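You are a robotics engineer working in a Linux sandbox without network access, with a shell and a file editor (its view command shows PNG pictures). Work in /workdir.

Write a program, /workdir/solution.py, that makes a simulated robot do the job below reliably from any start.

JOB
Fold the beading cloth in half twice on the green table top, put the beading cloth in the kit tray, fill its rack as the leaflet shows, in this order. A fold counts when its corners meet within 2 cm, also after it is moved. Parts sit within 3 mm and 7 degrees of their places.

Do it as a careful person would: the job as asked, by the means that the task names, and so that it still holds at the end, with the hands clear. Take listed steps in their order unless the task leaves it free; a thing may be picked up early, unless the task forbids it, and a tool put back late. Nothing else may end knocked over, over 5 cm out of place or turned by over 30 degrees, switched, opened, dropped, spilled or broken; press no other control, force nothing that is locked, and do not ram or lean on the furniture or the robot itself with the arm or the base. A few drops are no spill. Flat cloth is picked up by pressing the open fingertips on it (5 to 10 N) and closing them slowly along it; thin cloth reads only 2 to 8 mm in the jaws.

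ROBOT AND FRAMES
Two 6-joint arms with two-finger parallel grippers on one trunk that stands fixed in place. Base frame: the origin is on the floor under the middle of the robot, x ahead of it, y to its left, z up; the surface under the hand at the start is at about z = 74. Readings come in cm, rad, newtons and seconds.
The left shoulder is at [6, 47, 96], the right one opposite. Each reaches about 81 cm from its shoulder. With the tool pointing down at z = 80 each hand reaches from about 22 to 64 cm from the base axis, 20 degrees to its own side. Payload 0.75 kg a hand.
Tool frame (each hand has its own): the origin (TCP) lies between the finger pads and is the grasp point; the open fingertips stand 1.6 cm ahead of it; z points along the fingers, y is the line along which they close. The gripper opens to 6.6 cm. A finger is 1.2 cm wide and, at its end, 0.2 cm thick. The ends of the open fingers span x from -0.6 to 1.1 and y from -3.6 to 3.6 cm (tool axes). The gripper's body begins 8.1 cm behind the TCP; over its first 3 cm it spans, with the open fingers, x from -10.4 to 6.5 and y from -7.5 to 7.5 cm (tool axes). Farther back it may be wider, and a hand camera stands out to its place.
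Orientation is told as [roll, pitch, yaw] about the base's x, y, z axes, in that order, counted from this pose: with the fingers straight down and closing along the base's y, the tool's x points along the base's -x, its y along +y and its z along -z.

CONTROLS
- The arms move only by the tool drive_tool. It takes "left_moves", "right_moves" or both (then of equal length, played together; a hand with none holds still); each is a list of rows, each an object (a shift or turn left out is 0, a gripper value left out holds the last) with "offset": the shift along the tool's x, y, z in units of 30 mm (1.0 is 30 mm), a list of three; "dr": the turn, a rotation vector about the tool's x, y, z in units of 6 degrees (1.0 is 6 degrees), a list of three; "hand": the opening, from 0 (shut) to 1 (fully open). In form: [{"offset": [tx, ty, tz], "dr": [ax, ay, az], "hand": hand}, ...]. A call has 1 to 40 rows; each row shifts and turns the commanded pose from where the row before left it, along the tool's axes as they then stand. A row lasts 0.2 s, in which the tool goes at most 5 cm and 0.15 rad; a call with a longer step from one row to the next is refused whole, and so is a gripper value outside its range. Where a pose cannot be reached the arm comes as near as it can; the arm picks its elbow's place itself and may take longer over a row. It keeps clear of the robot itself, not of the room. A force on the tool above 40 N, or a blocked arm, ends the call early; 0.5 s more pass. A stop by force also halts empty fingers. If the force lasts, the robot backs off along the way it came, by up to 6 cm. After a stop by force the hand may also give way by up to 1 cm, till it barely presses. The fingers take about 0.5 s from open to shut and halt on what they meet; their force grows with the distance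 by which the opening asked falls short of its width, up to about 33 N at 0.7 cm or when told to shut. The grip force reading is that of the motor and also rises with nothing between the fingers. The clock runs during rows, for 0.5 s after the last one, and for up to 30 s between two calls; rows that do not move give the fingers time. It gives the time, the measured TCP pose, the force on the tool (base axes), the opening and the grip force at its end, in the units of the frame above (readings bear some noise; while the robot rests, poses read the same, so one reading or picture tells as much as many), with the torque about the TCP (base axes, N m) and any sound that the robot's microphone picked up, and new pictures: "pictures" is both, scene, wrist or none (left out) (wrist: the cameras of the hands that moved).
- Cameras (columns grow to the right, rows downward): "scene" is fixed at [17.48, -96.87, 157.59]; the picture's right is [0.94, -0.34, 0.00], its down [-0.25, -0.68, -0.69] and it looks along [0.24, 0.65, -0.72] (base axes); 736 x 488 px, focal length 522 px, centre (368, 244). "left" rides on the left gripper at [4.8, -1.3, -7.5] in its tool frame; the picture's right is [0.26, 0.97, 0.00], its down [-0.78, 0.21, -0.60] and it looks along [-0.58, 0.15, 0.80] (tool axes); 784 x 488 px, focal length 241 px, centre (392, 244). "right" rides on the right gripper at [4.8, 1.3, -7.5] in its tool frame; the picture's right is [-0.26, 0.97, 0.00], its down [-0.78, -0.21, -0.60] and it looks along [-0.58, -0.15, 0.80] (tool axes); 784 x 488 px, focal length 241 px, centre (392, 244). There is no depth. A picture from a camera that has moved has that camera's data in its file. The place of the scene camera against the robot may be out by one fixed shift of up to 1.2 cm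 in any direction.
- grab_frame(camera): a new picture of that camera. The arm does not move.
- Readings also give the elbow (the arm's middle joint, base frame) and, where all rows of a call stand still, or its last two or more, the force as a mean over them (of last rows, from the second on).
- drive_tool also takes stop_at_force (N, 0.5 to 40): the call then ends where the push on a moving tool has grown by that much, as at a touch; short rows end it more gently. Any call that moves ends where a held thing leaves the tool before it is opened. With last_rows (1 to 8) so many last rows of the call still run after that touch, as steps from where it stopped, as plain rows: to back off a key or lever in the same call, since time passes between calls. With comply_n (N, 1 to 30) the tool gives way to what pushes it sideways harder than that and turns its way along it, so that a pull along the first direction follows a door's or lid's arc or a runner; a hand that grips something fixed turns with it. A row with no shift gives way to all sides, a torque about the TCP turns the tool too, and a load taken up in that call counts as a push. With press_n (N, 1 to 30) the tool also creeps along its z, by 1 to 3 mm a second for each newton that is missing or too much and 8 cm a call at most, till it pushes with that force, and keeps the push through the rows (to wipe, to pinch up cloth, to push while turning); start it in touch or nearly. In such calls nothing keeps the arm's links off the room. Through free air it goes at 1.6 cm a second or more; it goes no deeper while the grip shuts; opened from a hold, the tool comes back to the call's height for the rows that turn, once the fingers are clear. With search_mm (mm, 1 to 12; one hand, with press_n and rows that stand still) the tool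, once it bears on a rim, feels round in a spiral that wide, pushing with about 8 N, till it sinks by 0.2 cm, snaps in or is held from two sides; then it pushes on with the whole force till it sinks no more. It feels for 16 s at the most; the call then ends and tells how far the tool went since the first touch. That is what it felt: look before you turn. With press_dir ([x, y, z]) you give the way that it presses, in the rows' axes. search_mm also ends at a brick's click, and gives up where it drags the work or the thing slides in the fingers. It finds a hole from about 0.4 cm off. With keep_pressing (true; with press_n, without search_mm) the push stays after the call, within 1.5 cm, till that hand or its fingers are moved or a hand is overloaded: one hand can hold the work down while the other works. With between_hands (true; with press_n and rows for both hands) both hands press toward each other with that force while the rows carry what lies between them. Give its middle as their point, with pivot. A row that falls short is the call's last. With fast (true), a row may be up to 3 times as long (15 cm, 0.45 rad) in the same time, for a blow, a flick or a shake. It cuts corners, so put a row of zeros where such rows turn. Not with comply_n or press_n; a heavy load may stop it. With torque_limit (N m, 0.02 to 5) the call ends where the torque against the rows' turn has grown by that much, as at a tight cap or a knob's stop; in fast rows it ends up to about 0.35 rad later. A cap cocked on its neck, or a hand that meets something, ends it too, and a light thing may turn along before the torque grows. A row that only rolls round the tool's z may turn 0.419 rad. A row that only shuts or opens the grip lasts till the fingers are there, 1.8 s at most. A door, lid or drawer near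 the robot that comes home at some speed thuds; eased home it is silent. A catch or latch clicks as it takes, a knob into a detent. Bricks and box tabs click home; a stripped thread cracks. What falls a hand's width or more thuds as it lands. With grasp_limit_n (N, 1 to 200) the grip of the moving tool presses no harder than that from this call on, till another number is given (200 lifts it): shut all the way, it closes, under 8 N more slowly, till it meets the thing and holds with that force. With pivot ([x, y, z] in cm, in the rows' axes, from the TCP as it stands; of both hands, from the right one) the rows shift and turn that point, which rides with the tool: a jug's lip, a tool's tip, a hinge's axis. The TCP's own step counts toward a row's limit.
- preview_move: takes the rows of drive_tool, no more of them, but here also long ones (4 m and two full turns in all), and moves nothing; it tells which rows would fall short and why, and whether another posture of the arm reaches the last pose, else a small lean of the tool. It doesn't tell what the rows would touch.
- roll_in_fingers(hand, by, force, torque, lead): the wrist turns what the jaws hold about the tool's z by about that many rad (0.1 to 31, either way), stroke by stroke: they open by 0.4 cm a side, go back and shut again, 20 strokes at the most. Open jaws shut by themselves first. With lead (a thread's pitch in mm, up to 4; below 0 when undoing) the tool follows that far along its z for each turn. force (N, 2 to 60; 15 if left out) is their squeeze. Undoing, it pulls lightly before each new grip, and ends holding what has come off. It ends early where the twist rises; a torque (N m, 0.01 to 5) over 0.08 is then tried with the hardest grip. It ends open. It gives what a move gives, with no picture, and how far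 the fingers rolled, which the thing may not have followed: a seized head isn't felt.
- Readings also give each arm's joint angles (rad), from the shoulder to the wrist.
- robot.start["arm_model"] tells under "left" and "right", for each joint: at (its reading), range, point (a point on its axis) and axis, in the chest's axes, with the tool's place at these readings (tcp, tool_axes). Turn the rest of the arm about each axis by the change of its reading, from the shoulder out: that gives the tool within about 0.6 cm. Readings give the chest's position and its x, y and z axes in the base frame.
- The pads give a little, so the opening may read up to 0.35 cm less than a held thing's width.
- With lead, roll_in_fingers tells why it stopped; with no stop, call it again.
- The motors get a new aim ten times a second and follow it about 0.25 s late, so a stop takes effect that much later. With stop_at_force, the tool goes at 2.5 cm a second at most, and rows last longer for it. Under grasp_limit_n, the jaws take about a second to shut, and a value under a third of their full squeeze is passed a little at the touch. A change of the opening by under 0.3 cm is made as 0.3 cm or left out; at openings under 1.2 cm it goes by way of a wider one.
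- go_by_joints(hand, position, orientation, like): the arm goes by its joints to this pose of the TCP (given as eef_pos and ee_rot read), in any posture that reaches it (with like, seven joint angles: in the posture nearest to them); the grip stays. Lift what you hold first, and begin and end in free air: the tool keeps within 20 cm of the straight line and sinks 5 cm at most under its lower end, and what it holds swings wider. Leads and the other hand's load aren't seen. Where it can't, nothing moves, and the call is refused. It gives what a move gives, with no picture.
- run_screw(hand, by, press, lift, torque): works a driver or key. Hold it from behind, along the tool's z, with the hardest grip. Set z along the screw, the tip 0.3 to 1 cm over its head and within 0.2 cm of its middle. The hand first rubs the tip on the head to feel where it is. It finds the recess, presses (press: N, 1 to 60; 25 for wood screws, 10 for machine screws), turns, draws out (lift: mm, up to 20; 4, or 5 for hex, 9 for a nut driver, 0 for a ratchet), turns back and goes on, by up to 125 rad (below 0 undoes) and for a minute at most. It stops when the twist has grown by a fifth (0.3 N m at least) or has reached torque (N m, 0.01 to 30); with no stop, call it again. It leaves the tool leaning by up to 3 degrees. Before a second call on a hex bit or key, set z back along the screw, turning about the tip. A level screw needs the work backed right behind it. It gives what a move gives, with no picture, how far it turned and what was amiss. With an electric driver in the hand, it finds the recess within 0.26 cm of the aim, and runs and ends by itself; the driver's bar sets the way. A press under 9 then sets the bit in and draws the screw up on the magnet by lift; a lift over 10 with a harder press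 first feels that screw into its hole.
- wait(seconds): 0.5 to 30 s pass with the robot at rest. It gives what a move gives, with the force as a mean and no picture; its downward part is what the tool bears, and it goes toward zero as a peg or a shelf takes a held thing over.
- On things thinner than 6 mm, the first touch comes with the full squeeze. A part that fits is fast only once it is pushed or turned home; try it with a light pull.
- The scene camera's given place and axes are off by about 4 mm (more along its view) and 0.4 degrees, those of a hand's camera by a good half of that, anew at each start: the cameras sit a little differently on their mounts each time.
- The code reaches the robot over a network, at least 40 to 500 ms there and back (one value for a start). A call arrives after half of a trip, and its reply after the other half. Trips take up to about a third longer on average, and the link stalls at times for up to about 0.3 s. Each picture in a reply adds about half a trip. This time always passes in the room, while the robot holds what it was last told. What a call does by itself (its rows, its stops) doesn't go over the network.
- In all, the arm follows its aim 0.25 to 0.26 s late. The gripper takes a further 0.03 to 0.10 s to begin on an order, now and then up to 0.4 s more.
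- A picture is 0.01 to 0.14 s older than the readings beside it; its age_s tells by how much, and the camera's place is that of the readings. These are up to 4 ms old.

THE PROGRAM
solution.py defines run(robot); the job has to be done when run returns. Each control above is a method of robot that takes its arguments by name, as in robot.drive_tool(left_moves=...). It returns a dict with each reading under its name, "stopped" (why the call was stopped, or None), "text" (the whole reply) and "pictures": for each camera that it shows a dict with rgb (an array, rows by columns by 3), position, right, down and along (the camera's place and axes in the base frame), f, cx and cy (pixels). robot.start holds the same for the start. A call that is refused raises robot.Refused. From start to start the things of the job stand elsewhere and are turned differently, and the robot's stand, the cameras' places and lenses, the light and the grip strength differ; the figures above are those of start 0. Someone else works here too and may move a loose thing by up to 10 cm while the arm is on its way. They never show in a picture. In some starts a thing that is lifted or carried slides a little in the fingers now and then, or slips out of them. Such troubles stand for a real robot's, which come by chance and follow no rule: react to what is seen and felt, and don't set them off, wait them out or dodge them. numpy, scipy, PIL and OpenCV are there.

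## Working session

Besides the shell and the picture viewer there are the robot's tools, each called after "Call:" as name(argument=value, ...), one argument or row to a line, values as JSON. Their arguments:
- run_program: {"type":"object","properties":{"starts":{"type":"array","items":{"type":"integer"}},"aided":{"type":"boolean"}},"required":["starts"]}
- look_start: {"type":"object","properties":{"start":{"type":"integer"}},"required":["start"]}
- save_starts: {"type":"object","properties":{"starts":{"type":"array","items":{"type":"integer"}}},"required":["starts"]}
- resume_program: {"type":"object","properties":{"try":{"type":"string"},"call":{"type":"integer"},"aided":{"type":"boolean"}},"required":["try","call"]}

Start 0 reads:
t: 0.0
left_eef_pos: [41.06, 20.12, 98.48]
left_ee_rot: [0.012, 0.017, -0.002]
left_wrist_force: [-0.4, 0.1, -0.1]
left_torque: [0.01, 0.02, 0.04]
left_opening: 6.59
left_gripper_force: 0.0
left_joint angles: [0.653, 0.314, 0.0, 1.398, 0.002, 1.45, 0.651]
left_elbow: [17.91, 37.9, 122.71]
right_eef_pos: [32.15, -14.69, 106.2]
right_ee_rot: [-0.018, 0.014, 0.004]
right_wrist_force: [0.3, 0.3, -0.2]
right_torque: [0.03, 0.0, 0.02]
right_opening: 6.59
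right_gripper_force: 0.1
right_joint angles: [0.89, 0.211, 0.0, 1.292, 0.0, 1.662, 0.887]
right_elbow: [13.59, -37.62, 124.08]
chest position: [0.0, 0.01, 96.0]
chest axes: [[1.0, 0.0, 0.0], [0.0, 1.0, 0.0], [0.0, 0.0, 1.0]]
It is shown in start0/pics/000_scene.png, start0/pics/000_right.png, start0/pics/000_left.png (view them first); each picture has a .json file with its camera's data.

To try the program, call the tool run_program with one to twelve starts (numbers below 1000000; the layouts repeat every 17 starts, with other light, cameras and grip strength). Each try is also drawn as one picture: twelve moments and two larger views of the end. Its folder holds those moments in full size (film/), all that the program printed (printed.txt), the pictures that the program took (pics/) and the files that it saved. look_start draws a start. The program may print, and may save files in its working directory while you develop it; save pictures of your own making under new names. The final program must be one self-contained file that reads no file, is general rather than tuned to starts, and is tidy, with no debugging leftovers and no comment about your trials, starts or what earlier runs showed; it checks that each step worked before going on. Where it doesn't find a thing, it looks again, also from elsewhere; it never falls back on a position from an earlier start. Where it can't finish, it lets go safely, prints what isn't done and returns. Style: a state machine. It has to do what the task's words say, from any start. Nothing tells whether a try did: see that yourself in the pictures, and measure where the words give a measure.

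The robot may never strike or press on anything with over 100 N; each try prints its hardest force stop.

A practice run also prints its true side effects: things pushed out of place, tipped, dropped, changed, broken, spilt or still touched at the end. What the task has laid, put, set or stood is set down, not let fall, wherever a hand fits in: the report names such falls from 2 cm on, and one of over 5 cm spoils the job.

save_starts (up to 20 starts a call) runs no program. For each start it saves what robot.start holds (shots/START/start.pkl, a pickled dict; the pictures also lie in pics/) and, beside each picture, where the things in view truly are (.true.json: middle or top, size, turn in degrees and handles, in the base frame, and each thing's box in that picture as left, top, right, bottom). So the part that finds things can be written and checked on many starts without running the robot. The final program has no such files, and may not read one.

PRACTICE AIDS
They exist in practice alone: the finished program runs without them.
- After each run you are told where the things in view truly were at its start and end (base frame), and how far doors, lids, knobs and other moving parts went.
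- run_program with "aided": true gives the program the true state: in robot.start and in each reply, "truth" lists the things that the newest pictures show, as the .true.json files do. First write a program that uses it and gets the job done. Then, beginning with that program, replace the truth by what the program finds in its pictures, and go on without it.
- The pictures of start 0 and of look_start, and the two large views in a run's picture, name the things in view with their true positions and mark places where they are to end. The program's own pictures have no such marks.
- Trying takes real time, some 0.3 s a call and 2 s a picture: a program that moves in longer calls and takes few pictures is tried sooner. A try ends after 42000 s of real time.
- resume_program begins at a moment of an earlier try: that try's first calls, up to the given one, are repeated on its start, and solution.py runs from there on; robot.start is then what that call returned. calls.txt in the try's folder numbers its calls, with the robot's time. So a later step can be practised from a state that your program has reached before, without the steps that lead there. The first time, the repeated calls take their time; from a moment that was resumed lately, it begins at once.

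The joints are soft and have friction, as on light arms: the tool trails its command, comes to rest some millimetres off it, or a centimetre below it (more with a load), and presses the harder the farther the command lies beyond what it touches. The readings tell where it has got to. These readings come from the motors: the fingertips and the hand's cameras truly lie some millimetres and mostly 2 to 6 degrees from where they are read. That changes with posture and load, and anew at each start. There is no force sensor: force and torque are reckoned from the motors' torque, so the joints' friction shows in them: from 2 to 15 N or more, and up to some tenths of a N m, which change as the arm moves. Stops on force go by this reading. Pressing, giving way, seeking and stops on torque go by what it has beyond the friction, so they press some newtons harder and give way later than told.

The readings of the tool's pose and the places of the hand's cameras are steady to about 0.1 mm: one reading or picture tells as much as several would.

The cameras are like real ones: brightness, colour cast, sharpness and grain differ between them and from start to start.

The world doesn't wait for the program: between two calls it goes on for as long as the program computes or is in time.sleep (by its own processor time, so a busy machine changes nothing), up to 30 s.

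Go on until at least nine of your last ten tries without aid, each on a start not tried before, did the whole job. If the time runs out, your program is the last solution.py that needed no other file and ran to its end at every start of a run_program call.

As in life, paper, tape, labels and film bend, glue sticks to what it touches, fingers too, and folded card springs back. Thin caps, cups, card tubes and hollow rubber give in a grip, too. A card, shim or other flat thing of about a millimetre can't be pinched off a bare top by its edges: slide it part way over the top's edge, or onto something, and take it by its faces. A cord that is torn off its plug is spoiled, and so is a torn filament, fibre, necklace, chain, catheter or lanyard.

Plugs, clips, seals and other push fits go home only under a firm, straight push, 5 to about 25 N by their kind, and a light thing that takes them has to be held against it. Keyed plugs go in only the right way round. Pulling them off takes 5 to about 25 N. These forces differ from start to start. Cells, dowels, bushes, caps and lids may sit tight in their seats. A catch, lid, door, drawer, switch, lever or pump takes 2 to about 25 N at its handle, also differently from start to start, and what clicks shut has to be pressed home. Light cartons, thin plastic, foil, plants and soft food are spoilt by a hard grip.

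```bash
cd /workdir; ls -laR . | head -50; cat start0/pics/*.json; nproc; free -g; python3 -V
```

```text
.:
total 16
drwxr-xr-x  4 agent agent 4096 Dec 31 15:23 .
drwxr-xr-x 22 root  root  4096 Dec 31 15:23 ..
drwxr-xr-x  2 agent agent 4096 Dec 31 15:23 pics
drwxr-xr-x  3 agent agent 4096 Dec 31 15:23 start0

./pics:
total 8
drwxr-xr-x 2 agent agent 4096 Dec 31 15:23 .
drwxr-xr-x 4 agent agent 4096 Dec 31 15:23 ..

./start0:
total 12
drwxr-xr-x 3 agent agent 4096 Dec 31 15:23 .
drwxr-xr-x 4 agent agent 4096 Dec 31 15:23 ..
drwxr-xr-x 2 agent agent 4096 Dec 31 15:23 pics

./start0/pics:
total 1548
drwxr-xr-x 2 agent agent   4096 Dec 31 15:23 .
drwxr-xr-x 3 agent agent   4096 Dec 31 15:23 ..
-rw-r--r-- 1 agent agent    196 Jan  1  1970 000_left.json
-rw-r--r-- 1 agent agent 483345 Jan  1  1970 000_left.png
-rw-r--r-- 1 agent agent    196 Jan  1  1970 000_right.json
-rw-r--r-- 1 agent agent 547431 Jan  1  1970 000_right.png
-rw-r--r-- 1 agent agent    196 Jan  1  1970 000_scene.json
-rw-r--r-- 1 agent agent 525531 Jan  1  1970 000_scene.png
{"position": [36.41, 18.81, 106.13], "right": [-0.2564, 0.9664, 0.0171], "down": [0.7861, 0.1981, 0.5855], "along": [0.5626, 0.1635, -0.8105], "f": 241.4, "cx": 392.0, "cy": 244.0, "age_s": 0.098}{"position": [27.53, -13.29, 113.71], "right": [0.2506, 0.9678, -0.0201], "down": [0.7845, -0.1909, 0.59], "along": [0.5671, -0.1637, -0.8072], "f": 241.4, "cx": 392.0, "cy": 244.0, "age_s": 0.09}{"position": [17.48, -96.87, 157.59], "right": [0.9394, -0.3428, 0.0], "down": [-0.2467, -0.6761, -0.6943], "along": [0.238, 0.6522, -0.7197], "f": 522.5, "cx": 368.0, "cy": 244.0, "age_s": 0.115}2
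               total        used        free      shared  buff/cache   available
Mem:               3           0           3           0           0           3
Swap:              0           0           0
Python 3.13.15
```

View /workdir/start0/pics/000_scene.png

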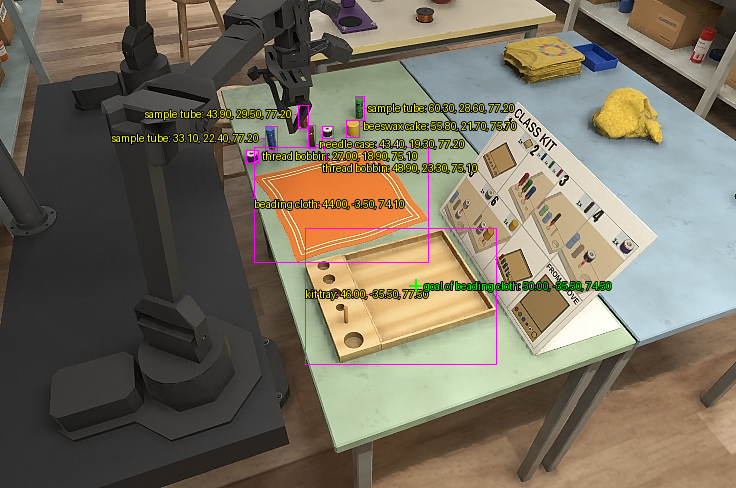

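View /workdir/start0/pics/000_right.png

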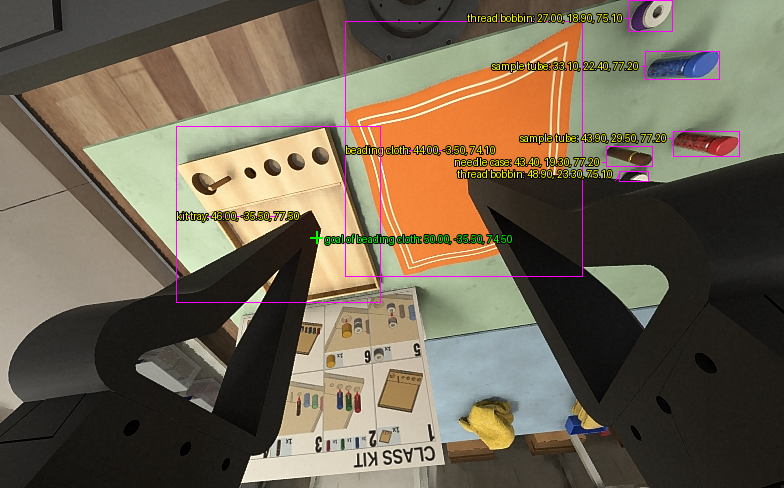

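View /workdir/start0/pics/000_left.png

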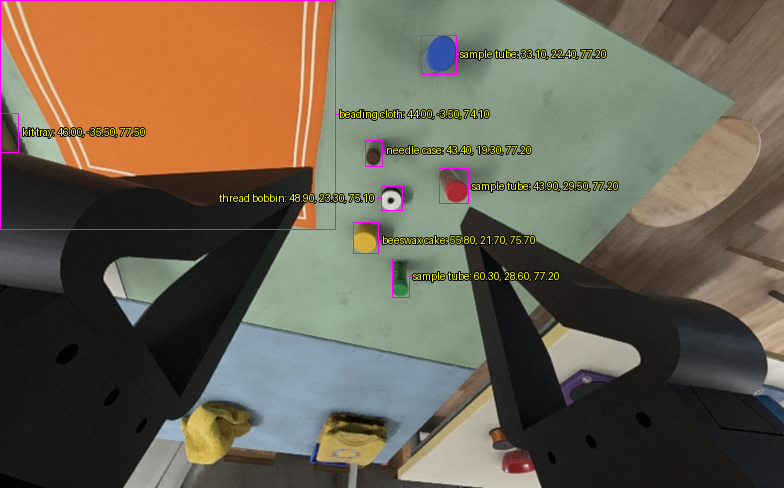

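Call:
save_starts(
  starts=[0,1,2,3,4,5,6,7,8,9,10,11,12,13,14,15,16],
)

```text
shots/0: start.pkl, pics/000_scene.true.json, pics/000_right.true.json, pics/000_left.true.json
shots/1: start.pkl, pics/000_scene.true.json, pics/000_right.true.json, pics/000_left.true.json
shots/2: start.pkl, pics/000_scene.true.json, pics/000_right.true.json, pics/000_left.true.json
shots/3: start.pkl, pics/000_scene.true.json, pics/000_right.true.json, pics/000_left.true.json
shots/4: start.pkl, pics/000_scene.true.json, pics/000_right.true.json, pics/000_left.true.json
shots/5: start.pkl, pics/000_scene.true.json, pics/000_right.true.json, pics/000_left.true.json
shots/6: start.pkl, pics/000_scene.true.json, pics/000_right.true.json, pics/000_left.true.json
shots/7: start.pkl, pics/000_scene.true.json, pics/000_right.true.json, pics/000_left.true.json
shots/8: start.pkl, pics/000_scene.true.json, pics/000_right.true.json, pics/000_left.true.json
shots/9: start.pkl, pics/000_scene.true.json, pics/000_right.true.json, pics/000_left.true.json
shots/10: start.pkl, pics/000_scene.true.json, pics/000_right.true.json, pics/000_left.true.json
shots/11: start.pkl, pics/000_scene.true.json, pics/000_right.true.json, pics/000_left.true.json
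shots/12: start.pkl, pics/000_scene.true.json, pics/000_right.true.json, pics/000_left.true.json
shots/13: start.pkl, pics/000_scene.true.json, pics/000_right.true.json, pics/000_left.true.json
shots/14: start.pkl, pics/000_scene.true.json, pics/000_right.true.json, pics/000_left.true.json
shots/15: start.pkl, pics/000_scene.true.json, pics/000_right.true.json, pics/000_left.true.json
shots/16: start.pkl, pics/000_scene.true.json, pics/000_right.true.json, pics/000_left.true.json
```

```bash
cd /workdir; ls -R . | head -80; python3 -c "import cv2, numpy, scipy, PIL; print(cv2.__version__, numpy.__version__, scipy.__version__, PIL.__version__)"; pip list 2>/dev/null
```

```text
.:
pics
shots
start0

./pics:

./shots:
0
1
10
11
12
13
14
15
16
2
3
4
5
6
7
8
9

./shots/0:
pics
start.pkl

./shots/0/pics:
000_left.json
000_left.png
000_left.true.json
000_right.json
000_right.png
000_right.true.json
000_scene.json
000_scene.png
000_scene.true.json

./shots/1:
pics
start.pkl

./shots/1/pics:
000_left.json
000_left.png
000_left.true.json
000_right.json
000_right.png
000_right.true.json
000_scene.json
000_scene.png
000_scene.true.json

./shots/10:
pics
start.pkl

./shots/10/pics:
000_left.json
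000_left.png
000_left.true.json
000_right.json
000_right.png
000_right.true.json
000_scene.json
000_scene.png
000_scene.true.json

./shots/11:
pics
start.pkl

./shots/11/pics:
000_left.json
000_left.png
000_left.true.json
000_right.json
4.12.0 2.3.5 1.16.1 12.3.0
```

```bash
cd /workdir; cat shots/0/pics/000_scene.true.json; echo; python3 -c "
import pickle
d=pickle.load(open('shots/0/start.pkl','rb'))
for k,v in d.items():
    if k=='pictures':
        for c,p in v.items(): print(c,{a:(b if a!='rgb' else (b.shape,b.dtype)) for a,b in p.items()})
    else: print(k,repr(v))
"
```

```text
{"time_s": 0.0, "things": [{"name": "beading cloth", "centre": [44.0, -3.5, 74.1], "corners": [[58.0, 14.2, 74.1], [25.8, 11.6, 74.1], [28.9, -20.6, 74.1], [61.1, -18.0, 74.1]], "top_z": 74.3, "own_corners": [[25.8, 11.6, 74.1], [28.9, -20.6, 74.1], [61.1, -18.0, 74.1], [58.0, 14.2, 74.1]], "lies_open": 1.0, "box": [254, 147, 428, 262]}, {"name": "green table top", "top": [54.5, -2.0, 74.0], "size": [119.0, 59.0], "yaw": -90.0}, {"name": "kit tray", "top": [50.0, -35.5, 74.5], "size": [22.6, 22.6], "yaw": -90.0}, {"name": "sample tube", "centre": [43.9, 29.5, 77.2], "size": [2.5, 2.4, 6.4], "yaw": -24.0, "tilt": 0, "foot_top_z": [74.0, 80.4], "box": [298, 105, 308, 128]}, {"name": "sample tube", "centre": [60.3, 28.6, 77.2], "size": [2.5, 2.4, 6.4], "yaw": 61.0, "tilt": 0, "foot_top_z": [74.0, 80.4], "box": [355, 96, 364, 120]}, {"name": "sample tube", "centre": [33.1, 22.4, 77.2], "size": [2.5, 2.4, 6.4], "yaw": 148.0, "tilt": 0, "foot_top_z": [74.0, 80.4], "box": [265, 126, 277, 150]}, {"name": "needle case", "centre": [43.4, 19.3, 77.2], "size": [1.6, 1.5, 6.5], "yaw": -96.0, "tilt": 0, "foot_top_z": [74.0, 80.5], "box": [308, 125, 315, 148]}, {"name": "thread bobbin", "centre": [27.0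, 18.9, 75.1], "size": [2.7, 2.7, 2.2], "yaw": 99.0, "tilt": 0, "foot_top_z": [74.0, 76.2], "box": [246, 150, 258, 163]}, {"name": "thread bobbin", "centre": [48.9, 23.3, 75.1], "size": [2.7, 2.7, 2.2], "yaw": 152.0, "tilt": 0, "foot_top_z": [74.0, 76.2], "box": [322, 126, 333, 138]}, {"name": "beeswax cake", "centre": [55.8, 21.7, 75.7], "size": [3.5, 3.3, 3.4], "yaw": -166.0, "tilt": 0, "foot_top_z": [74.0, 77.4], "box": [346, 120, 359, 137]}, {"name": "kit tray", "centre": [46.0, -35.5, 77.5], "size": [24.0, 32.0, 7.1], "yaw": -90.0, "tilt": 0, "foot_top_z": [74.0, 81.1], "box": [305, 228, 496, 364]}]}
stopped None
text 't: 0.0\nleft_eef_pos: [41.06, 20.12, 98.48]\nleft_ee_rot: [0.012, 0.017, -0.002]\nleft_wrist_force: [-0.4, 0.1, -0.1]\nleft_torque: [0.01, 0.02, 0.04]\nleft_opening: 6.59\nleft_gripper_force: 0.0\nleft_joint angles: [0.653, 0.314, 0.0, 1.398, 0.002, 1.45, 0.651]\nleft_elbow: [17.91, 37.9, 122.71]\nright_eef_pos: [32.15, -14.69, 106.2]\nright_ee_rot: [-0.018, 0.014, 0.004]\nright_wrist_force: [0.3, 0.3, -0.2]\nright_torque: [0.03, 0.0, 0.02]\nright_opening: 6.59\nright_gripper_force: 0.1\nright_joint angles: [0.89, 0.211, 0.0, 1.292, 0.0, 1.662, 0.887]\nright_elbow: [13.59, -37.62, 124.08]\nchest position: [0.0, 0.01, 96.0]\nchest axes: [[1.0, 0.0, 0.0], [0.0, 1.0, 0.0], [0.0, 0.0, 1.0]]'
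t 0.0
left_eef_pos [41.06, 20.12, 98.48]
left_ee_rot [0.012, 0.017, -0.002]
left_wrist_force [-0.4, 0.1, -0.1]
left_torque [0.01, 0.02, 0.04]
left_opening 6.59
left_gripper_force 0.0
left_joint angles [0.653, 0.314, 0.0, 1.398, 0.002, 1.45, 0.651]
left_elbow [17.91, 37.9, 122.71]
right_eef_pos [32.15, -14.69, 106.2]
right_ee_rot [-0.018, 0.014, 0.004]
right_wrist_force [0.3, 0.3, -0.2]
right_torque [0.03, 0.0, 0.02]
right_opening 6.59
right_gripper_force 0.1
right_joint angles [0.89, 0.211, 0.0, 1.292, 0.0, 1.662, 0.887]
right_elbow [13.59, -37.62, 124.08]
chest position [0.0, 0.01, 96.0]
chest axes [[1.0, 0.0, 0.0], [0.0, 1.0, 0.0], [0.0, 0.0, 1.0]]
scene {'position': array([ 17.48, -96.87, 157.59]), 'right': array([ 0.9394, -0.3428,  0.    ]), 'down': array([-0.2467, -0.6761, -0.6943]), 'along': array([ 0.238 ,  0.6522, -0.7197]), 'f': 522.5, 'cx': 368.0, 'cy': 244.0, 'age_s': 0.115, 'rgb': ((488, 736, 3), dtype('uint8'))}
right {'position': array([ 27.53, -13.29, 113.71]), 'right': array([ 0.2506,  0.9678, -0.0201]), 'down': array([ 0.7845, -0.1909,  0.59  ]), 'along': array([ 0.5671, -0.1637, -0.8072]), 'f': 241.4, 'cx': 392.0, 'cy': 244.0, 'age_s': 0.09, 'rgb': ((488, 784, 3), dtype('uint8'))}
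left {'position': array([ 36.41,  18.81, 106.13]), 'right': array([-0.2564,  0.9664,  0.0171]), 'down': array([0.7861, 0.1981, 0.5855]), 'along': array([ 0.5626,  0.1635, -0.8105]), 'f': 241.4, 'cx': 392.0, 'cy': 244.0, 'age_s': 0.098, 'rgb': ((488, 784, 3), dtype('uint8'))}
arm_model {'left': {'at': [0.65363, 0.31398, 0.0, 1.39871, 0.00105, 1.45107, 0.65136], 'range': [[-3.05433, 3.05433], [-1.81514, 1.22173], [0.0, 0.0], [0.03491, 3.10669], [-3.05433, 3.05433], [-1.8326, 2.19911], [-3.05433, 3.05433]], 'point': [[6.0, 47.0, -4.8], [6.0, 47.0, 0.0], [6.0, 47.0, 0.0], [17.85, 37.92, 26.69], [33.57, 25.88, 23.86], [41.43, 19.86, 22.45], [41.24, 20.0, 11.98]], 'axis': [[0.0, 0.0, -1.0], [0.608, 0.7939, 0.0], [0.0, 0.0, 0.0], [0.608, 0.7939, 0.0], [-0.7859, 0.6019, 0.1415], [0.6079, 0.794, -0.0011], [0.0183, -0.0127, 0.9998]], 'slides': [False, False, False, False, False, False, False], 'tcp': [41.07, 20.12, 2.48], 'tool_axes': [[-0.9998, 0.0012, 0.0175], [0.0014, 0.9999, 0.0126], [-0.0175, 0.0127, -0.9998]]}, 'right': {'at': [0.89047, 0.21049, 0.0, 1.29137, -0.00035, 1.66225, 0.88593], 'range': [[-3.05433, 3.05433], [-1.81514, 1.22173], [0.0, 0.0], [0.03491, 3.10669], [-3.05433, 3.05433], [-1.8326, 2.19911], [-3.05433, 3.05433]], 'point': [[6.0, -47.0, -4.81], [6.0, -47.0, 0.0], [6.0, -47.0, 0.0], [13.61, -37.6, 28.09], [26.16, -22.09, 29.47], [32.43, -14.34, 30.16], [32.29, -14.52, 19.69]], 'axis': [[0.0, 0.0, 1.0], [-0.7773, 0.6291, 0.0], [0.0, 0.0, 0.0], [-0.7773, 0.6291, 0.0], [0.6276, 0.7755, 0.0689], [-0.7773, 0.6291, -0.0003], [-0.0139, -0.0177, -0.9997]], 'slides': [False, False, False, False, False, False, False], 'tcp': [32.16, -14.69, 10.19], 'tool_axes': [[-0.9999, -0.0036, 0.0131], [-0.0038, 0.9998, -0.0176], [-0.0131, -0.0177, -0.9998]]}}
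```

```bash
cd /workdir; mkdir -p v; python3 -c "
from PIL import Image
for n,rng in enumerate([range(0,6),range(6,12),range(12,17)]):
    M=Image.new('RGB',(736*2,488*3))
    for i,s in enumerate(rng):
        M.paste(Image.open(f'shots/{s}/pics/000_scene.png'),((i%2)*736,(i//2)*488))
    M.save(f'v/m{n}.png')
"
```

```text
(no output)
```

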